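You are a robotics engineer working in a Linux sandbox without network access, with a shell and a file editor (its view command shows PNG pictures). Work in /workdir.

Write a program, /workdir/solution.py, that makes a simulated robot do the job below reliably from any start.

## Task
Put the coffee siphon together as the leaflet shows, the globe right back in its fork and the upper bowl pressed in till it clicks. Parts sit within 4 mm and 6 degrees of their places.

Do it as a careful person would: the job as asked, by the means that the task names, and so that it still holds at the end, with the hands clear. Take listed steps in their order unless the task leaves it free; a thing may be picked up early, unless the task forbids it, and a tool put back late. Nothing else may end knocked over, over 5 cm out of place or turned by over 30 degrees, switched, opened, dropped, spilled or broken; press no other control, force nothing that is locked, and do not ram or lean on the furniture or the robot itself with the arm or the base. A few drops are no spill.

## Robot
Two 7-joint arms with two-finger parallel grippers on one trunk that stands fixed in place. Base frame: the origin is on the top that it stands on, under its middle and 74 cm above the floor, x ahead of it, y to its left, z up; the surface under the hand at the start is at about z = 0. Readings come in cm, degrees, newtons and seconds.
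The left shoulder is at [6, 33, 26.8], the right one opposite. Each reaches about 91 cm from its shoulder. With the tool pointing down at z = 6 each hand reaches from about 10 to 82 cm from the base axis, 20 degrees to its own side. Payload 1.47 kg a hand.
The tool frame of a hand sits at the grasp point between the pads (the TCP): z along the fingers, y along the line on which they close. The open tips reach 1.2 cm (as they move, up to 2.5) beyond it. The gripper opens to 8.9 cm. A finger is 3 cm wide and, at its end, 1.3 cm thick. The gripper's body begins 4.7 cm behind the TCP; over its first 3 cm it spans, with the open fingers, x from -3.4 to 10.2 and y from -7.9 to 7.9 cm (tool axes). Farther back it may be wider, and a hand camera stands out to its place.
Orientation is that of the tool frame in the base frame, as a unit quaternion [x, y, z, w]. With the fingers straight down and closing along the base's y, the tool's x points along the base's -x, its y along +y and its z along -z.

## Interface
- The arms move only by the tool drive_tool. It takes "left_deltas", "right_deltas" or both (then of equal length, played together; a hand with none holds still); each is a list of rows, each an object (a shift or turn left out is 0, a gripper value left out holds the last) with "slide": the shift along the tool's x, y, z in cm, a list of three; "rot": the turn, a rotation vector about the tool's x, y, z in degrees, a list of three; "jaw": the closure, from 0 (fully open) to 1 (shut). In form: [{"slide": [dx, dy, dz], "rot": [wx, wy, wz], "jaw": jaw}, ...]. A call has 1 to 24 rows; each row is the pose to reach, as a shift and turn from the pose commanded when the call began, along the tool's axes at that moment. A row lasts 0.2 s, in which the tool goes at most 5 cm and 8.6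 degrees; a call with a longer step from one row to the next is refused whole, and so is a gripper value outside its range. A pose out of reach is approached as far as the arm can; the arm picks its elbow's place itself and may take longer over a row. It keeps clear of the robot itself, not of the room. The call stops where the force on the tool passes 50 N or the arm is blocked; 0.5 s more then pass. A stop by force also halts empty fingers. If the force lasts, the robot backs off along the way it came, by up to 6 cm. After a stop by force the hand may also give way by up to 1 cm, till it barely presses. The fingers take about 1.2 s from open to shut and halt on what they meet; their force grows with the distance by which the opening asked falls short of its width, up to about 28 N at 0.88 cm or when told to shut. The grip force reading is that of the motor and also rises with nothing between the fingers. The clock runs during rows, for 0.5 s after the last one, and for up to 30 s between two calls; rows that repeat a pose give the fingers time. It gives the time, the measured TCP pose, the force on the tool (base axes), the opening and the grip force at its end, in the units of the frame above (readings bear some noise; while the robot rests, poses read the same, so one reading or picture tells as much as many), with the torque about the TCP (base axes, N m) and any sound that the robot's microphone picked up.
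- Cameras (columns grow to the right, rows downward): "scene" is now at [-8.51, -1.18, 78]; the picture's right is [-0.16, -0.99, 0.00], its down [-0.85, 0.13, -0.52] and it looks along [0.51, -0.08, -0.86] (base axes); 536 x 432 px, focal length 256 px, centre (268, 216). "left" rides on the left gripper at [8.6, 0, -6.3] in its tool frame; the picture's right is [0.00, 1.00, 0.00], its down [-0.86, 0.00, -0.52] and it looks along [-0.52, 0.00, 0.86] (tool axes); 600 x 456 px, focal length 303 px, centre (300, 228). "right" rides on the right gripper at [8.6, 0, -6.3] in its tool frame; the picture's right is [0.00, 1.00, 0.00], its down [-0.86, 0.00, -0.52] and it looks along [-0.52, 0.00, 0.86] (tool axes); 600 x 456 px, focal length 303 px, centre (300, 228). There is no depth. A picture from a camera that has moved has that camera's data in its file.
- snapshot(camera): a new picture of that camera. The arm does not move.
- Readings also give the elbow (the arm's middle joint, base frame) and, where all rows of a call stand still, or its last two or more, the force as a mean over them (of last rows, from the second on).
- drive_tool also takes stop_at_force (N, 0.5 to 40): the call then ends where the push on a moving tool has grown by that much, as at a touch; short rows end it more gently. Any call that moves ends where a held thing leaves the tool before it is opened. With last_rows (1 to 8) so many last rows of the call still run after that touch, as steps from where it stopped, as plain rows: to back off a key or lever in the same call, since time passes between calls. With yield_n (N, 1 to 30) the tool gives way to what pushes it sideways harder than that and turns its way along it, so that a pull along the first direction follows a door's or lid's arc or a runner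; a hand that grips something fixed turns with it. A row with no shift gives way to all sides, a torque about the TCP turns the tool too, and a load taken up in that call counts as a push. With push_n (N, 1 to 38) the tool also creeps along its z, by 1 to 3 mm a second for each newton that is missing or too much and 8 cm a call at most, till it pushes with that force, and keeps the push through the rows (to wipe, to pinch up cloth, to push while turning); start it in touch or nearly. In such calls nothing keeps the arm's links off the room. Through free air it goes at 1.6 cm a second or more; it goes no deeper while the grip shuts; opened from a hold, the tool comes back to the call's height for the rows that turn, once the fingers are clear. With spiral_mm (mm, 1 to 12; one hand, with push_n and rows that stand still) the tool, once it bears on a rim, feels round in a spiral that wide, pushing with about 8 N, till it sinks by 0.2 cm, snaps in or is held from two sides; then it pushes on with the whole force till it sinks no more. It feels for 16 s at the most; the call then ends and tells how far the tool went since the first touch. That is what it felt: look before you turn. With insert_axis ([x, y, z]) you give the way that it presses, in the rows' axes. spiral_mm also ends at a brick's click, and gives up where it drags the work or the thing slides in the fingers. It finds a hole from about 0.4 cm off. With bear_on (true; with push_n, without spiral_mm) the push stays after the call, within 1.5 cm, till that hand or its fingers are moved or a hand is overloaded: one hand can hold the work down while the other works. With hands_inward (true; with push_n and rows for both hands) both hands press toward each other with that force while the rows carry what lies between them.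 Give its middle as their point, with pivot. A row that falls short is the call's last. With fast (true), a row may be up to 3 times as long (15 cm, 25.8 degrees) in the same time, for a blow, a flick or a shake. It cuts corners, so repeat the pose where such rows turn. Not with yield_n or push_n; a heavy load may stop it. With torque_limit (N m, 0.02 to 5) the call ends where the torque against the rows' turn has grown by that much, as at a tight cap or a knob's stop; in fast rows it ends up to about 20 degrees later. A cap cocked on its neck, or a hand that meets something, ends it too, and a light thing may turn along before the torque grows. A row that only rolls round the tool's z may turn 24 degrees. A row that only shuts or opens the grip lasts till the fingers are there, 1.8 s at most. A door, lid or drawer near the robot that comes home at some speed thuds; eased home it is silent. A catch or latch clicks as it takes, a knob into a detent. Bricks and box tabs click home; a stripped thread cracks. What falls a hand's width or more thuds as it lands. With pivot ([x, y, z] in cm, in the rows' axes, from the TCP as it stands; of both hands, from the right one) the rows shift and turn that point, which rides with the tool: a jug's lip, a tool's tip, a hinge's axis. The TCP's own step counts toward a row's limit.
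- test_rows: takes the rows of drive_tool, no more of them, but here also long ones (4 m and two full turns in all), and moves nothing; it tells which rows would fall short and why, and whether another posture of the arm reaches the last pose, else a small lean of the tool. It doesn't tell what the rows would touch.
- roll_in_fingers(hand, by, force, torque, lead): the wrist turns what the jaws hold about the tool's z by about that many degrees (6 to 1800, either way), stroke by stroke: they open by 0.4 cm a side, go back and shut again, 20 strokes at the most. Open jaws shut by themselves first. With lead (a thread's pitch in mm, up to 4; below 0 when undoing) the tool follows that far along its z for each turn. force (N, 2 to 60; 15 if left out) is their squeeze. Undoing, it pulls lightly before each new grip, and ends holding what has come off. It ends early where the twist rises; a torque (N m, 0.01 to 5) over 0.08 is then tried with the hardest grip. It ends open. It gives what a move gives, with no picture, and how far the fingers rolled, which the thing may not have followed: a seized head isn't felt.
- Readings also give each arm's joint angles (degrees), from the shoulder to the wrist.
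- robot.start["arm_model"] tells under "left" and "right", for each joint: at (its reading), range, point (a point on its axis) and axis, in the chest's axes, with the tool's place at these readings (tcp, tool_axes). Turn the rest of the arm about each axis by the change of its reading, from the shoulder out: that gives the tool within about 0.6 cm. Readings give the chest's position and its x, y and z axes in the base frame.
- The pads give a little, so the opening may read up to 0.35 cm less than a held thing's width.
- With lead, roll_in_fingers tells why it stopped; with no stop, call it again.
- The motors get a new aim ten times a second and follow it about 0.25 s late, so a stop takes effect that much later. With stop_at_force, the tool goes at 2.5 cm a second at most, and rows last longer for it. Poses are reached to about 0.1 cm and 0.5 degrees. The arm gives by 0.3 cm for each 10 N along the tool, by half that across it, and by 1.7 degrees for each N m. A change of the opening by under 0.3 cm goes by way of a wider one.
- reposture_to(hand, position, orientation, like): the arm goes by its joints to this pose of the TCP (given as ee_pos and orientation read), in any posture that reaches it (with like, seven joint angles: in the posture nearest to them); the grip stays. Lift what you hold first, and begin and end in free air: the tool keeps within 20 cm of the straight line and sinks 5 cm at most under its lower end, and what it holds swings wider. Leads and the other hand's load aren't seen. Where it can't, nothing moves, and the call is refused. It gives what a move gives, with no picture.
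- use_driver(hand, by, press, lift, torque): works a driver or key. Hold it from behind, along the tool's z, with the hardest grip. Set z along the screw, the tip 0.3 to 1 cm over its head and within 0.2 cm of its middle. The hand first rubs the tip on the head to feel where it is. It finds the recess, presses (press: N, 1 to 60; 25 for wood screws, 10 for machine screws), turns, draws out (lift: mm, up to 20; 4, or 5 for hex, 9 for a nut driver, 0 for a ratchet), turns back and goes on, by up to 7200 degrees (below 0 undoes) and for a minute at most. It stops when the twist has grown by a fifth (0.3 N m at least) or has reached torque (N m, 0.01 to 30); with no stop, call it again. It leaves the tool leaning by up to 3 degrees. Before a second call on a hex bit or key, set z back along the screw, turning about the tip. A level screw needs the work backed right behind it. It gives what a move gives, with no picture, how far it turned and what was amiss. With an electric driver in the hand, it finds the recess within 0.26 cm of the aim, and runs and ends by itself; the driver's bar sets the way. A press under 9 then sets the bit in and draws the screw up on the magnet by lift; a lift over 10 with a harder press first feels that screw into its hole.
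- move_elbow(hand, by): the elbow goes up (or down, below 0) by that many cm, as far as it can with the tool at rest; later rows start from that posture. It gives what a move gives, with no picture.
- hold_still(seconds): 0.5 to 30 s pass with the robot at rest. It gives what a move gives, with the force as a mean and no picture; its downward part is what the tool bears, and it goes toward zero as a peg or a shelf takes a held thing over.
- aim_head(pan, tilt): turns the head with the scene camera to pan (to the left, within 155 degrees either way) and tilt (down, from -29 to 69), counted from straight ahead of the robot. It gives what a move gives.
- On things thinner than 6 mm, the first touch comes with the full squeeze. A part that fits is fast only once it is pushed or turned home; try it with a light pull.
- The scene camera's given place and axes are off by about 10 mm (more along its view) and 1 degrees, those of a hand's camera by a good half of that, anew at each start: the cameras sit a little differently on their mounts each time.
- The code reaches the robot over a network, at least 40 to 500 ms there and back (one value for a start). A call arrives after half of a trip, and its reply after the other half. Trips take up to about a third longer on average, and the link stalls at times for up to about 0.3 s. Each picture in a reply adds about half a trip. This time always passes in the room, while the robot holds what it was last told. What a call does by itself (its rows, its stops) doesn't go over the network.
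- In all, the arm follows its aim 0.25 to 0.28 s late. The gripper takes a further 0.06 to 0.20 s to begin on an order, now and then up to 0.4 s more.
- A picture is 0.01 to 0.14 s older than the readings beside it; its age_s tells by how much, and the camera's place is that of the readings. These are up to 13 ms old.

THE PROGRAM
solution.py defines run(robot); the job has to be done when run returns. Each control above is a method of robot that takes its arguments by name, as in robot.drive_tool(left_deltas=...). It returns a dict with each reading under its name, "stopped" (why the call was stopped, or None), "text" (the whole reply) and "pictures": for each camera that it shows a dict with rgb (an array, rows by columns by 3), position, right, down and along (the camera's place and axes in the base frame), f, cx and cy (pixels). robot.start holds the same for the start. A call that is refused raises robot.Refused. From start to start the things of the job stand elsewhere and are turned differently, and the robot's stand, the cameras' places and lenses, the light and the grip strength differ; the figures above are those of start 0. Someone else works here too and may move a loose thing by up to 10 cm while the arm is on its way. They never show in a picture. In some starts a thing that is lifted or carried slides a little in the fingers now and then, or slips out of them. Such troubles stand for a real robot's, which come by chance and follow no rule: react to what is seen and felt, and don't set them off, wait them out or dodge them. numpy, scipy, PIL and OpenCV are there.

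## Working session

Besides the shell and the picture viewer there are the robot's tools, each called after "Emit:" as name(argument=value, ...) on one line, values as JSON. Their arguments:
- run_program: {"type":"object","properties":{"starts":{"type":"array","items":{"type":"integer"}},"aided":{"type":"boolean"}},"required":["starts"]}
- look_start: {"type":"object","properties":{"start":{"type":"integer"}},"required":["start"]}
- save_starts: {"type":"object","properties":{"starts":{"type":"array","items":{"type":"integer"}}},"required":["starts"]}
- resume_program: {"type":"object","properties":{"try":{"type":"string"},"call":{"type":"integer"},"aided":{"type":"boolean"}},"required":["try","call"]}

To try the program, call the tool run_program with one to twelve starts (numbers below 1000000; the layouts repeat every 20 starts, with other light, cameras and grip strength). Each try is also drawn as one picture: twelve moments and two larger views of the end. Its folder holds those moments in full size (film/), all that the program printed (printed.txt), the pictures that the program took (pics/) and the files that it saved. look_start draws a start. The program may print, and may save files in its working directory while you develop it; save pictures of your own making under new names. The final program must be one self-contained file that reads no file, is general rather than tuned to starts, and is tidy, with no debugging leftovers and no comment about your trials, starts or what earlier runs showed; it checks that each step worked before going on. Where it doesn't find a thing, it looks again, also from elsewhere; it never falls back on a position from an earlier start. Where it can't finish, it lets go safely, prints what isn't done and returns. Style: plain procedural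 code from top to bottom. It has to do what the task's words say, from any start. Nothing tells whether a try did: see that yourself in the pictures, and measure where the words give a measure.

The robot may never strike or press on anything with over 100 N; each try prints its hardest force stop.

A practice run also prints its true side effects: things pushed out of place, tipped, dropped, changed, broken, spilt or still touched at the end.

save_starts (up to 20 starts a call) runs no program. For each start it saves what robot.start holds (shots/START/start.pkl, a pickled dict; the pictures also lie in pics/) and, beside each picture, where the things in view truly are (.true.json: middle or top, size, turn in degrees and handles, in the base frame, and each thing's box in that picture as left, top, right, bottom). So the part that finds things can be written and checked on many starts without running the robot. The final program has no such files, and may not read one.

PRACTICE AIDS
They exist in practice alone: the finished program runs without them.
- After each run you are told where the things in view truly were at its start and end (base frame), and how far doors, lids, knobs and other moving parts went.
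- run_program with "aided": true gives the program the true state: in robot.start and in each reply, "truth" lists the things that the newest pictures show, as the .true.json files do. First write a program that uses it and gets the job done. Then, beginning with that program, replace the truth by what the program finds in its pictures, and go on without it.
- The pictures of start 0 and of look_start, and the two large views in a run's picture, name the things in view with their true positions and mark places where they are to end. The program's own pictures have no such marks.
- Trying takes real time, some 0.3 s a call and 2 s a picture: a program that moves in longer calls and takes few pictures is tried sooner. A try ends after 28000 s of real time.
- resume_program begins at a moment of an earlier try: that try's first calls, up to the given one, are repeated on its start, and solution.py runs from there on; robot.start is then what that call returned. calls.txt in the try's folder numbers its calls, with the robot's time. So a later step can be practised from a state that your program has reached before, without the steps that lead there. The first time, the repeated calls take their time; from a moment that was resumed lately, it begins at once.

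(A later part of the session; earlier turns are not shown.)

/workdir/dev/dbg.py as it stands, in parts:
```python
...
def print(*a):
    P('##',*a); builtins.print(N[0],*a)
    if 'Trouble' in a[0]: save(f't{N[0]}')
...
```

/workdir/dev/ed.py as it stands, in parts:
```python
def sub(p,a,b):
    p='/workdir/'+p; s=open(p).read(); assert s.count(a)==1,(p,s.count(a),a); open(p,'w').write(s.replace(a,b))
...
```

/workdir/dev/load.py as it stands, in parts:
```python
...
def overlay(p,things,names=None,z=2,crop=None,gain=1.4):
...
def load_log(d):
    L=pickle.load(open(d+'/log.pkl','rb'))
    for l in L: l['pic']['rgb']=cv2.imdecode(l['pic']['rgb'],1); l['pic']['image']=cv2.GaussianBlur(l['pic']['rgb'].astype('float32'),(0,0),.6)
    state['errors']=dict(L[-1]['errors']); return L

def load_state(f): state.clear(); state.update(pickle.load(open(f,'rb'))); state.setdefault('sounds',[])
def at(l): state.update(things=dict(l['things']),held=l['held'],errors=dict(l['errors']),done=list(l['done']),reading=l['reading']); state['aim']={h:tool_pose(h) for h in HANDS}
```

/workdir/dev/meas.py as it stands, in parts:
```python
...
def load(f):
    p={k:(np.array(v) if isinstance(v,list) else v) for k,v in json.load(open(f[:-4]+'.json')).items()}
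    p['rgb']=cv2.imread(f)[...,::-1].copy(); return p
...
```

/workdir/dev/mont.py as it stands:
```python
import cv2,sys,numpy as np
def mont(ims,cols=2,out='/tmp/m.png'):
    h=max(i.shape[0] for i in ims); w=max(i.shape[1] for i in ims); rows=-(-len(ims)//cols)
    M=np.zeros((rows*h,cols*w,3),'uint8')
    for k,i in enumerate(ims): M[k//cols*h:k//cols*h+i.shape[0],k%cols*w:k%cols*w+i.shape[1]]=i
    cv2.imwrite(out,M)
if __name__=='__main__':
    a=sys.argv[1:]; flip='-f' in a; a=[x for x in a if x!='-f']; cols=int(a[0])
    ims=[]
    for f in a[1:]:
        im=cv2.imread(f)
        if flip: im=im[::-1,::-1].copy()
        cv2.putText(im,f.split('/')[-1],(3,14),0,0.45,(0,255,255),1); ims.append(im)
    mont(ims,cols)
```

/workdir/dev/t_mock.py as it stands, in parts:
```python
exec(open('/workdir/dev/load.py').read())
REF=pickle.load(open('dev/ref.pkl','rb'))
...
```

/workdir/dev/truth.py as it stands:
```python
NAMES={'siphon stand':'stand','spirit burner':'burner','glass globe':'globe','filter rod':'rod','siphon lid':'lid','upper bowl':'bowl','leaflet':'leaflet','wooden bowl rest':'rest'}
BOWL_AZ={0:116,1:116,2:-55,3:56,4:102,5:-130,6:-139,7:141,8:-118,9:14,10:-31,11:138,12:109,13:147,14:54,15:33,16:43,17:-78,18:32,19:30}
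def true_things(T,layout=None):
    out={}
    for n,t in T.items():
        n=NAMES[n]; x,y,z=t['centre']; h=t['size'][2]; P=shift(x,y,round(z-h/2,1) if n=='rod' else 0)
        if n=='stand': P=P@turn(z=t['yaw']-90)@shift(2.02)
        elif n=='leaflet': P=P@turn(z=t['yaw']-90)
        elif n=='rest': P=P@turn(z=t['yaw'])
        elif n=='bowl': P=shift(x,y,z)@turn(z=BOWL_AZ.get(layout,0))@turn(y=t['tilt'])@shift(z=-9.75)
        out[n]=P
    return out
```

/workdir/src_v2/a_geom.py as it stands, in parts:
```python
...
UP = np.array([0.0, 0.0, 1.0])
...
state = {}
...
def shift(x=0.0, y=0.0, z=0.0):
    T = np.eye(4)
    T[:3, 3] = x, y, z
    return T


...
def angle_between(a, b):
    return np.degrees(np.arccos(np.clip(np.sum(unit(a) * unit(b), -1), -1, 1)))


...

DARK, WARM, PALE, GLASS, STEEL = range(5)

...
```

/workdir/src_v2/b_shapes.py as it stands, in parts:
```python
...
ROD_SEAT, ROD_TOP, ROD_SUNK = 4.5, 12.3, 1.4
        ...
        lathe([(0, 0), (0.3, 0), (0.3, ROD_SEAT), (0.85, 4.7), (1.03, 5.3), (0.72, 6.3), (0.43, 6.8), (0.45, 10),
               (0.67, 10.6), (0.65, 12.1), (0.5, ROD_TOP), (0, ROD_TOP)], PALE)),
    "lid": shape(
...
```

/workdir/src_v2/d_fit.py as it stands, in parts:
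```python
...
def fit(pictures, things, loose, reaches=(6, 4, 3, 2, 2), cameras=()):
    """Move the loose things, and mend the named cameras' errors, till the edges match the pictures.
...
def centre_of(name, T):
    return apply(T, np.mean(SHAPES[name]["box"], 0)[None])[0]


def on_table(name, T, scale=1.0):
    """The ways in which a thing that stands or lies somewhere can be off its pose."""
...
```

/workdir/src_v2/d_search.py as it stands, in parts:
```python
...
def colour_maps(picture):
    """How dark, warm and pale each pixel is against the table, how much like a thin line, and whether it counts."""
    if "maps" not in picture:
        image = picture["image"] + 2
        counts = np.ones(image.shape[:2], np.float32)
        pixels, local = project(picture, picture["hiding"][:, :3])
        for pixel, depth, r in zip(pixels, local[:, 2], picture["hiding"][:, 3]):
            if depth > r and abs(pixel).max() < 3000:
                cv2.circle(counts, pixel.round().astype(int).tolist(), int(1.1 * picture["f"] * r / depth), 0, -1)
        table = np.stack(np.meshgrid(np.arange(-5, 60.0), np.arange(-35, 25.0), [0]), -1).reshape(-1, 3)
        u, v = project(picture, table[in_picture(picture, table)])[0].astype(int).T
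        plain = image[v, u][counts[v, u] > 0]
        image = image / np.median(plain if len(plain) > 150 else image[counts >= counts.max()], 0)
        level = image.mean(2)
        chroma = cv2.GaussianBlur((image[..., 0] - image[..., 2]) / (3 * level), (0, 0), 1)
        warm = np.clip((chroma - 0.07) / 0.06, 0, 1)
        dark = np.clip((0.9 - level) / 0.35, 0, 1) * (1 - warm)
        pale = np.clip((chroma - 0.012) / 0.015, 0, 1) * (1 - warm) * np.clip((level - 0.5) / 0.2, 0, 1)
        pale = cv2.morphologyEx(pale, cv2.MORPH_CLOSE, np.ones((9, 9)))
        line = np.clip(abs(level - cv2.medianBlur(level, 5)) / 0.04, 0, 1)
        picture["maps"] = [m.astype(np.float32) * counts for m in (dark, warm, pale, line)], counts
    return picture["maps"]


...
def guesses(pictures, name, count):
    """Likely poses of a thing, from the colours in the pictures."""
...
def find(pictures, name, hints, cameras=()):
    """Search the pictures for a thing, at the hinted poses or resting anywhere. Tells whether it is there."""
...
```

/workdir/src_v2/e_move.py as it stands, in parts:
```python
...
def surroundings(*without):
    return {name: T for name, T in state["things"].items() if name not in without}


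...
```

View /tmp/o.png

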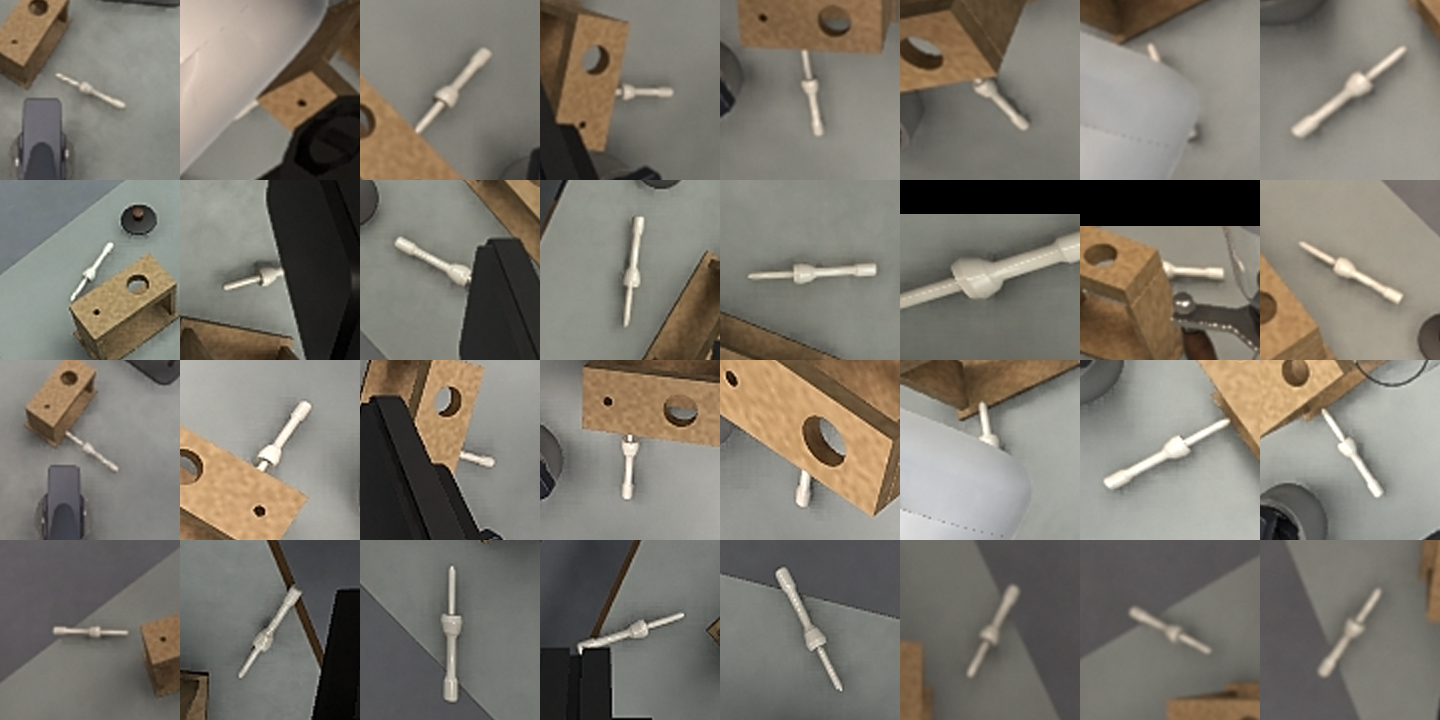

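```bash
cd /workdir; cat > /tmp/e.py <<'E'
exec(open('/workdir/dev/ed.py').read())
sub('src/a_geom.py','DARK, WARM, PALE, GLASS, STEEL = range(5)','DARK, WARM, PALE, GLASS, WHITE, STEEL = range(6)')
sub('src/b_shapes.py','(0, ROD_TOP)], PALE))','(0, ROD_TOP)], WHITE))')
sub('src/d_search.py','''    """How dark, warm and pale each pixel is against the table, how much like a thin line, and whether it counts."""''',
'''    """How dark, warm, pale, glassy and white each pixel is against the table, and whether it counts."""''')
sub('src/d_search.py','''        picture["maps"] = [m.astype(np.float32) * counts for m in (dark, warm, pale, line)], counts''',
'''        white = np.clip(level / cv2.morphologyEx(level, cv2.MORPH_OPEN, np.ones((15, 15))) / 0.2 - 5.4, 0, 1) * (1 - warm)
        white *= level > 0.9
        picture["maps"] = [m.astype(np.float32) * counts for m in (dark, warm, pale, line, white)], counts''')
E
python3 /tmp/e.py; cat > dev/t_drop.py <<'E'
exec(open('/workdir/dev/load.py').read())
import re as _re
only=sys.argv[1].split(',')
for d in sorted(glob.glob('runs/023_*')):
    txt=open(d+'/log.txt').read()
    ev=[(int(a),int(p),n) for a,p,n in _re.findall(r'\[(\d+) t\d+ p(\d+)\] ## Trouble: the (\w+) is no longer',txt) if n in only]
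    if not ev: continue
    L=load_log(d)
    for call_no,p,n in ev:
        b=int(_re.search(r'p(\d+)\] +recognise stand',txt[txt.index(f'[{call_no} t'):]).group(1))
        load_state(f'{d}/state_t{call_no}.pkl'); at(L[b-1]); state['things'].pop(n,None)
        pics=[l['pic'] for l in L[p:b]]; t=np.array(L[b-1]['truth'][n]['centre'])
        g=guesses(pics,n,12)
        e=[np.linalg.norm(centre_of(n,T)-t) for s,T in g]; k=next((i for i,x in enumerate(e) if x<2.5),None)
        ok=find(pics,n,[])
        print(d[-2:],n,t,L[b-1]['truth'][n]['tilt'],'rank',k,np.round([s for s,T in g[:4]],2),ok,ok and centre_of(n,state['things'][n])-t,ok and round(angle_between(state['things'][n][:3,2],UP)),flush=True)
    del L
E
python3 dev/t_drop.py rod
```

```text
57 rod [11.1 -7.9  1. ] 93 rank 0 [0.5  0.48 0.41 0.4 ] True [0.05 0.18 0.09] 95
59 rod [ 48.5  22.1 -73. ] 93 rank None [0.41 0.41 0.4  0.38] True [ -1.31 -66.42  73.38] 93
60 rod [35.9 12.7  1. ] 93 rank 0 [0.71 0.63 0.5  0.44] True [-0.17 -0.04  0.28] 93
61 rod [8.8 7.5 1. ] 93 rank 0 [0.7  0.65 0.46 0.44] True [-0.04  0.11  0.19] 92
64 rod [32.6 19.7  1. ] 95 rank 0 [0.67 0.59 0.45 0.44] True [-0.04 -0.   -0.01] 94
65 rod [12.5 -5.3  1. ] 93 rank 0 [0.48 0.44 0.41 0.37] True [-0.08 -0.    0.07] 93
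68 rod [41.6 12.   1.2] 95 rank 0 [0.52 0.49 0.4  0.4 ] True [ 0.19 -0.05 -0.34] 95
```

```bash
cd /workdir; cat > dev/t_watch.py <<'E'
exec(open('/workdir/dev/load.py').read())
rng=np.random.default_rng(0); R=[]
for d in sorted(glob.glob('runs/020_*'))[int(sys.argv[1])::2]:
    L=load_log(d); load_state(sorted(glob.glob(d+'/state_*.pkl'))[0]); t0=time.time(); c=0
    for k,l in enumerate(L):
        if k<9 or ('unseen' in l['things'] and l['pic']['camera']!='scene'): continue
        at(l); th=surroundings('unseen'); p=l['pic']
        for n in th:
            if n in l['done'] or (l['held'] and l['held'][1]==n) or n not in l['truth']: continue
            err=np.linalg.norm(centre_of(n,th[n])-l['truth'][n]['centre'])
            if err>0.9: continue
            s,c_=fit([p],th,{n:on_table(n,th[n],0.3)},(5,3,2))[1][n]
            a=rng.uniform(0,6.28); T=shift(*rng.uniform(3,10)*np.array([np.cos(a),np.sin(a)]))@th[n]
            s2,c2=fit([p],{**th,n:T},{n:on_table(n,T,0.3)},(5,3,2))[1][n]
            R.append((n,p['camera']=='scene',s,c_,s2,c2,d,k)); c+=2
    print(d,(time.time()-t0)/c,flush=True)
pickle.dump(R,open(f'/tmp/w{sys.argv[1]}.pkl','wb'))
E
python3 dev/t_watch.py 0 & python3 dev/t_watch.py 1; wait; cat > /tmp/a.py <<'E'
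import pickle,numpy as np
np.set_printoptions(precision=2,suppress=True)
R=pickle.load(open('/tmp/w0.pkl','rb'))+pickle.load(open('/tmp/w1.pkl','rb'))
for n in ('stand','rest','leaflet','burner','globe','bowl','rod','lid'):
  for sc in (False,True):
    for lo,hi in ((15,40),(40,80),(80,1e9)):
        a=[r[2] for r in R if r[0]==n and r[1]==sc and lo<r[3]<=hi]; b=[r[4] for r in R if r[0]==n and r[1]==sc and lo<r[5]<=hi]
        if len(a)>1 and len(b)>1: print(n,'scene' if sc else 'hand ',lo,len(a),np.percentile(a,[0,2,10,50]),' moved',np.percentile(b,[50,90,98,100]))
E
python3 /tmp/a.py
```

```text
runs/020_start46 0.021393801060672922
runs/020_start45 0.02377106965224514
runs/020_start47 0.016749852082946083
runs/020_start48 0.0175346576734738
runs/020_start49 0.028018928781340394
runs/020_start50 0.022186788783711234
runs/020_start51 0.019782845956691796
runs/020_start52 0.01939088326913339
runs/020_start53 0.020251912561801113
runs/020_start54 0.020371313180242268
runs/020_start55 0.02094754986603464
runs/020_start63 0.017415737680026463
stand hand  15 10 [0.38 0.39 0.45 0.76]  moved [0.27 0.5  0.65 0.68]
stand hand  40 24 [0.48 0.48 0.51 0.69]  moved [0.15 0.29 0.33 0.34]
stand hand  80 474 [0.43 0.57 0.63 0.71]  moved [0.14 0.24 0.33 0.37]
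stand scene 80 14 [0.73 0.74 0.74 0.8 ]  moved [0.25 0.3  0.31 0.32]
rest hand  15 29 [0.3  0.31 0.39 0.77]  moved [0.1  0.27 0.37 0.39]
rest hand  40 46 [0.28 0.35 0.54 0.75]  moved [0.12 0.32 0.4  0.43]
rest hand  80 308 [0.16 0.26 0.53 0.71]  moved [0.13 0.28 0.34 0.44]
rest scene 80 14 [0.62 0.62 0.63 0.68]  moved [0.14 0.23 0.25 0.25]
leaflet hand  15 15 [0.16 0.16 0.17 0.65]  moved [0.15 0.49 0.76 0.83]
leaflet hand  40 14 [0.48 0.5  0.57 0.69]  moved [0.05 0.18 0.27 0.3 ]
leaflet hand  80 296 [0.32 0.43 0.49 0.6 ]  moved [0.19 0.35 0.48 0.67]
leaflet scene 80 13 [0.61 0.61 0.62 0.69]  moved [0.37 0.46 0.47 0.48]
burner hand  40 16 [0.34 0.34 0.38 0.5 ]  moved [0.23 0.38 0.39 0.39]
burner hand  80 36 [0.33 0.36 0.46 0.82]  moved [0.16 0.34 0.37 0.4 ]
globe hand  15 23 [0.35 0.39 0.51 0.58]  moved [0.17 0.4  0.45 0.46]
globe hand  40 12 [0.48 0.49 0.5  0.57]  moved [0.14 0.26 0.55 0.66]
globe hand  80 60 [0.42 0.57 0.62 0.68]  moved [0.13 0.24 0.25 0.25]
globe scene 15 10 [0.68 0.68 0.68 0.68]  moved [0.11 0.3  0.33 0.34]
bowl hand  15 44 [0.11 0.17 0.29 0.58]  moved [0.2  0.3  0.35 0.41]
bowl hand  40 63 [0.26 0.32 0.39 0.57]  moved [0.17 0.3  0.37 0.43]
bowl hand  80 90 [0.19 0.21 0.49 0.63]  moved [0.11 0.25 0.46 0.5 ]
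bowl scene 15 10 [0.6  0.6  0.61 0.64]  moved [0.14 0.27 0.33 0.34]
rod hand  15 68 [0.23 0.28 0.53 0.73]  moved [0.15 0.32 0.42 0.56]
rod hand  40 65 [0.43 0.48 0.58 0.7 ]  moved [0.13 0.3  0.37 0.58]
rod scene 15 7 [0.61 0.62 0.65 0.73]  moved [0.22 0.37 0.38 0.38]
lid hand  15 75 [0.24 0.33 0.54 0.8 ]  moved [0.07 0.23 0.27 0.37]
lid hand  40 160 [0.42 0.52 0.69 0.83]  moved [0.05 0.17 0.28 0.31]
lid hand  80 20 [0.7  0.73 0.8  0.87]  moved [0.07 0.17 0.24 0.27]
lid scene 15 9 [0.77 0.78 0.82 0.84]  moved [0.04 0.12 0.2  0.23]
```

```bash
cd /workdir; sed -n 50,56p runs/023_start56/log.txt | cut -c1-220; cat > /tmp/a.py <<'E'
exec(open('/workdir/dev/load.py').read())
L=load_log('runs/023_start56'); ims=[]
for k in (47,48,49,50):
    l=L[k]; at(l); print(k,l['reading']['time_s'],l['pic']['camera'],l['truth']['globe'],l['reading']['right_ee_pos'],l['reading']['left_ee_pos'])
    if k in (48,49): ims.append(overlay(l['pic'],surroundings('unseen','leaflet'),z=1,gain=1))
cv2.imwrite('/tmp/o.png',np.hstack(ims))
E
python3 /tmp/a.py
```

```text
[253 t476 p48] survey ['burner'] burner[ 31.1 -16.6   3.6]@0 stand[ 29.6 -15.3   8.8]@0 rest[24.1  5.7  5.2]@0 leaflet[ 35.1 -52.7  13.3]@0 lid[17.3 -0.3  1.6]@0 bowl[53.9  4.1  2.5]@79 rod[21.   8.9 12. ]@0 globe[ 45.3 
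[253 t476 p48] INSTALL globe real 541
[253 t476 p48]  take globe left cost 2.3 tilt -0 w 7.5
[257 t488 p49]   confirm globe:0.69/152 [ 0.01 -0.05  0.  ] err[ 0.16 -0.04 -0.06] tilt 0.7/0
[260 t493 p50]    confirm raised globe:0.07/152
[260 t493 p50] ## Trouble: the globe is not where it was.
[309 t580 p61]   recognise stand True 1 stand:0.77/2565
47 473.5 right {'name': 'glass globe', 'centre': [45.2, -20.2, 5.6], 'size': [8.0, 8.0, 11.2], 'yaw': 133.0, 'tilt': 0, 'foot_top_z': [0.0, 11.2]} [42.7, -27.0, 18.43] [28.84, 58.73, 46.55]
48 488.2 left {'name': 'glass globe', 'centre': [45.2, -20.2, 5.6], 'size': [8.0, 8.0, 11.2], 'yaw': 133.0, 'tilt': 0, 'foot_top_z': [0.0, 11.2]} [27.33, -57.25, 46.63] [45.36, -20.06, 19.19]
49 493.4 left {'name': 'glass globe', 'centre': [39.6, -34.7, 3.6], 'size': [8.0, 8.0, 11.2], 'yaw': 166.0, 'tilt': 102, 'foot_top_z': [-2.8, 10.0]} [27.33, -57.25, 46.63] [45.18, -20.16, 15.49]
50 509.3 scene {'name': 'glass globe', 'centre': [39.6, -34.7, 3.6], 'size': [8.0, 8.0, 11.2], 'yaw': 166.0, 'tilt': 102, 'foot_top_z': [-2.8, 10.0]} [27.32, -57.25, 46.63] [28.87, 58.76, 46.59]
```

View /tmp/o.png

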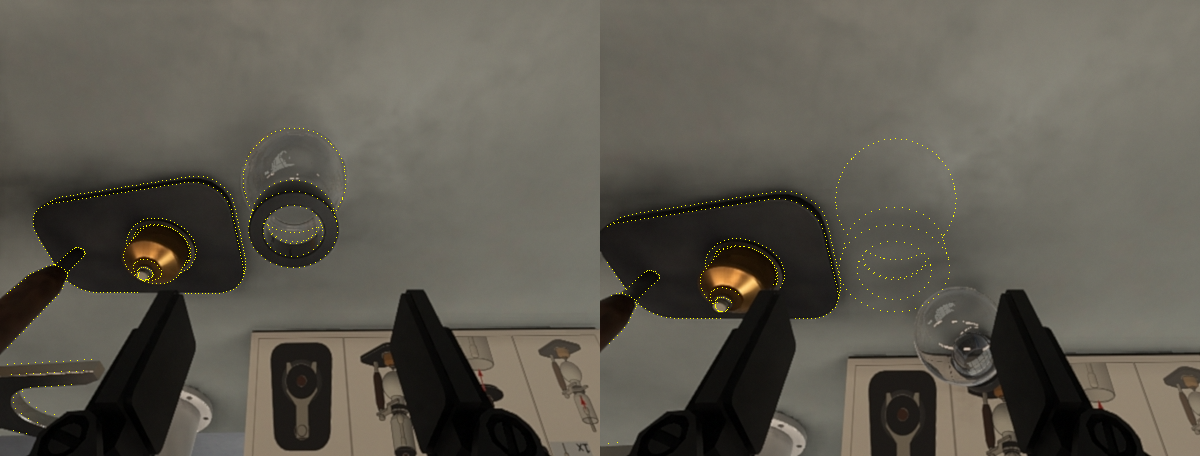

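```bash
cd /workdir; cat dev/t_mock.py; cat dev/truth.py | head -50; cat dev/ev.py
```

```text
exec(open('/workdir/dev/load.py').read())
REF=pickle.load(open('dev/ref.pkl','rb'))
class Mock:
    class Refused(Exception): pass
    def __init__(s,st):
        s.start=st; s.q={h:np.array(st[h+'_joint angles'],float) for h in HANDS}; s.w={h:8.9 for h in HANDS}; s.t=0; s.n=0; s.T={}; s.mingap=9
        for h in HANDS:
            T=shift(*st[h+'_ee_pos']); T[:3,:3]=Rotation.from_quat(st[h+'_orientation']).as_matrix(); s.T[h]=T
    def rep(s,stopped=None):
        s.n+=1; r={'time_s':s.t,'stopped':stopped,'text':'heard: snap'}
        for h in HANDS: r.update({h+'_ee_pos':s.T[h][:3,3].tolist(),h+'_orientation':Rotation.from_matrix(s.T[h][:3,:3]).as_quat().tolist(),h+'_joint angles':s.q[h].tolist(),h+'_gripper_width':s.w[h],h+'_grip_force':27,h+'_force':[0,0,0]})
        return r
    def hold_still(s,seconds): s.t+=seconds; return s.rep()
    def aim_head(s,**k): return s.rep()
    def reposture_to(s,hand,position,orientation,like):
        T=shift(*position); T[:3,:3]=Rotation.from_quat(orientation).as_matrix(); s.T[hand]=T; s.t+=1+abs(s.q[hand]-like).max()/40; s.q[hand]=np.array(like); return s.rep()
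    def drive_tool(s,stop_at_force=None,**k):
        (key,rows),=k.items(); h=key[:-7]; T0=s.T[h]; s.t+=.7
        for r in rows:
            s.t+=.25
            if 'jaw' in r: s.w[h]=OPEN*(1-r['jaw']) if r['jaw']<1 else W[0]; s.t+=1; continue
            T=T0@from_twist(r['slide']+r['rot']); q,ok=solve_arm(h,T,[s.q[h]])
            if not ok[0]: print('   unreachable'); return s.rep()
            s.q[h]=q[0]; s.T[h]=T
            if stop_at_force==3 and state['held'] and SET[0] and apply(T@inverse(state['held'][2]),SHAPES[state['held'][1]]['edges'][:,0])[:,2].min()<0.01: return s.rep('force')
        return s.rep()
W=[0];SET=[0]
def look(c): pause(); return {'pose':tool_pose(c)@CAMERA if c in HANDS else np.eye(4)}
def confirm(*a): pass
def measure(*a,**k): return True
def follow_globe(p): pass
def in_place(p,n): state['things'][n]=seat(n); return True
def tilt_of(p): return np.degrees(np.arctan2(-p[0,2],-p[2,2]))
_take=take
def take(n,pl):
    if pl: W[0]=pl[0][2]['width']; print(f"| {n} {pl[0][1][0]} t{tilt_of(pl[0][2]['pose']):.0f} c{pl[0][0]:.1f}",end=' ',flush=True)
    _take(n,pl)
_sd=set_down
def set_down(sp): SET[0]=1; n=state['held'][1]; _sd(sp); SET[0]=0; print('->',centre_of(n,state['things'][n]).round(0),end=' ')
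_lr=look_round
def look_round(h,m,c,*a,**k):
    r=_lr(h,m,c,*a,**k)
    if len(r)<c: print(f'VIEWS{len(r)}',end=' ')
    return r
def survey():
    if state['troubles']: raise SystemError
    overview(0); state['things']=dict(TH)
    feet = [apply(T, thing_balls(name)[:, :3]) for name, T in state["things"].items()]
    feet = np.concatenate(feet + [column_balls(hand)[:, :3] for hand in HANDS] + [[[0, 0, 0]]])
    state["table"] = feet[feet[:, 2] < 1, :2].tolist()
if __name__=='__main__':
  for L in map(int,sys.argv[1:]):
    D=pickle.load(open(REF[L]['dir']+'/data.pkl','rb')); TH=REF[L]['things']; R=Mock(D['start']); t=time.time(); print(L,end=' ')
    try: run(R)
    except SystemError: pass
    print(f'   calls {R.n} sim {R.t:.0f} cpu {time.time()-t:.0f}',flush=True)
NAMES={'siphon stand':'stand','spirit burner':'burner','glass globe':'globe','filter rod':'rod','siphon lid':'lid','upper bowl':'bowl','leaflet':'leaflet','wooden bowl rest':'rest'}
BOWL_AZ={0:116,1:116,2:-55,3:56,4:102,5:-130,6:-139,7:141,8:-118,9:14,10:-31,11:138,12:109,13:147,14:54,15:33,16:43,17:-78,18:32,19:30}
def true_things(T,layout=None):
    out={}
    for n,t in T.items():
        n=NAMES[n]; x,y,z=t['centre']; h=t['size'][2]; P=shift(x,y,round(z-h/2,1) if n=='rod' else 0)
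        if n=='stand': P=P@turn(z=t['yaw']-90)@shift(2.02)
        elif n=='leaflet': P=P@turn(z=t['yaw']-90)
        elif n=='rest': P=P@turn(z=t['yaw'])
        elif n=='bowl': P=shift(x,y,z)@turn(z=BOWL_AZ.get(layout,0))@turn(y=t['tilt'])@shift(z=-9.75)
        out[n]=P
    return out
# truth offsets over time from log.pkl
exec(open('/workdir/dev/load.py').read())
def offs(tr):
    if 'stand' not in tr: return ''
    s=tr['stand']; F=shift(*s['centre'][:2])@turn(z=s['yaw']-90)@shift(2.0); out=f"st{s['centre'][:2]}{s['yaw']:.0f} "
    for n,z in zip(PARTS,(3.7,12.5,18.4,20.6,29.0)):
        if n in tr:
            d=apply(inverse(F),np.array([tr[n]['centre']]))[0]-[0,0,z]
            if np.linalg.norm(d)<3: out+=f"{n}({d[0]:+.2f},{d[1]:+.2f},{d[2]:+.1f},{tr[n]['tilt']}) "
    return out
if __name__=='__main__':
  for d in sys.argv[2:]:
    L=pickle.load(open(d+'/log.pkl','rb')); last=None
    for k,l in enumerate(L):
        o=offs(l['truth'])
        if sys.argv[1]=='all' and o!=last: print(k,l['held'] and l['held'][1],o)
        last=o
    print(d[-12:],o)
```

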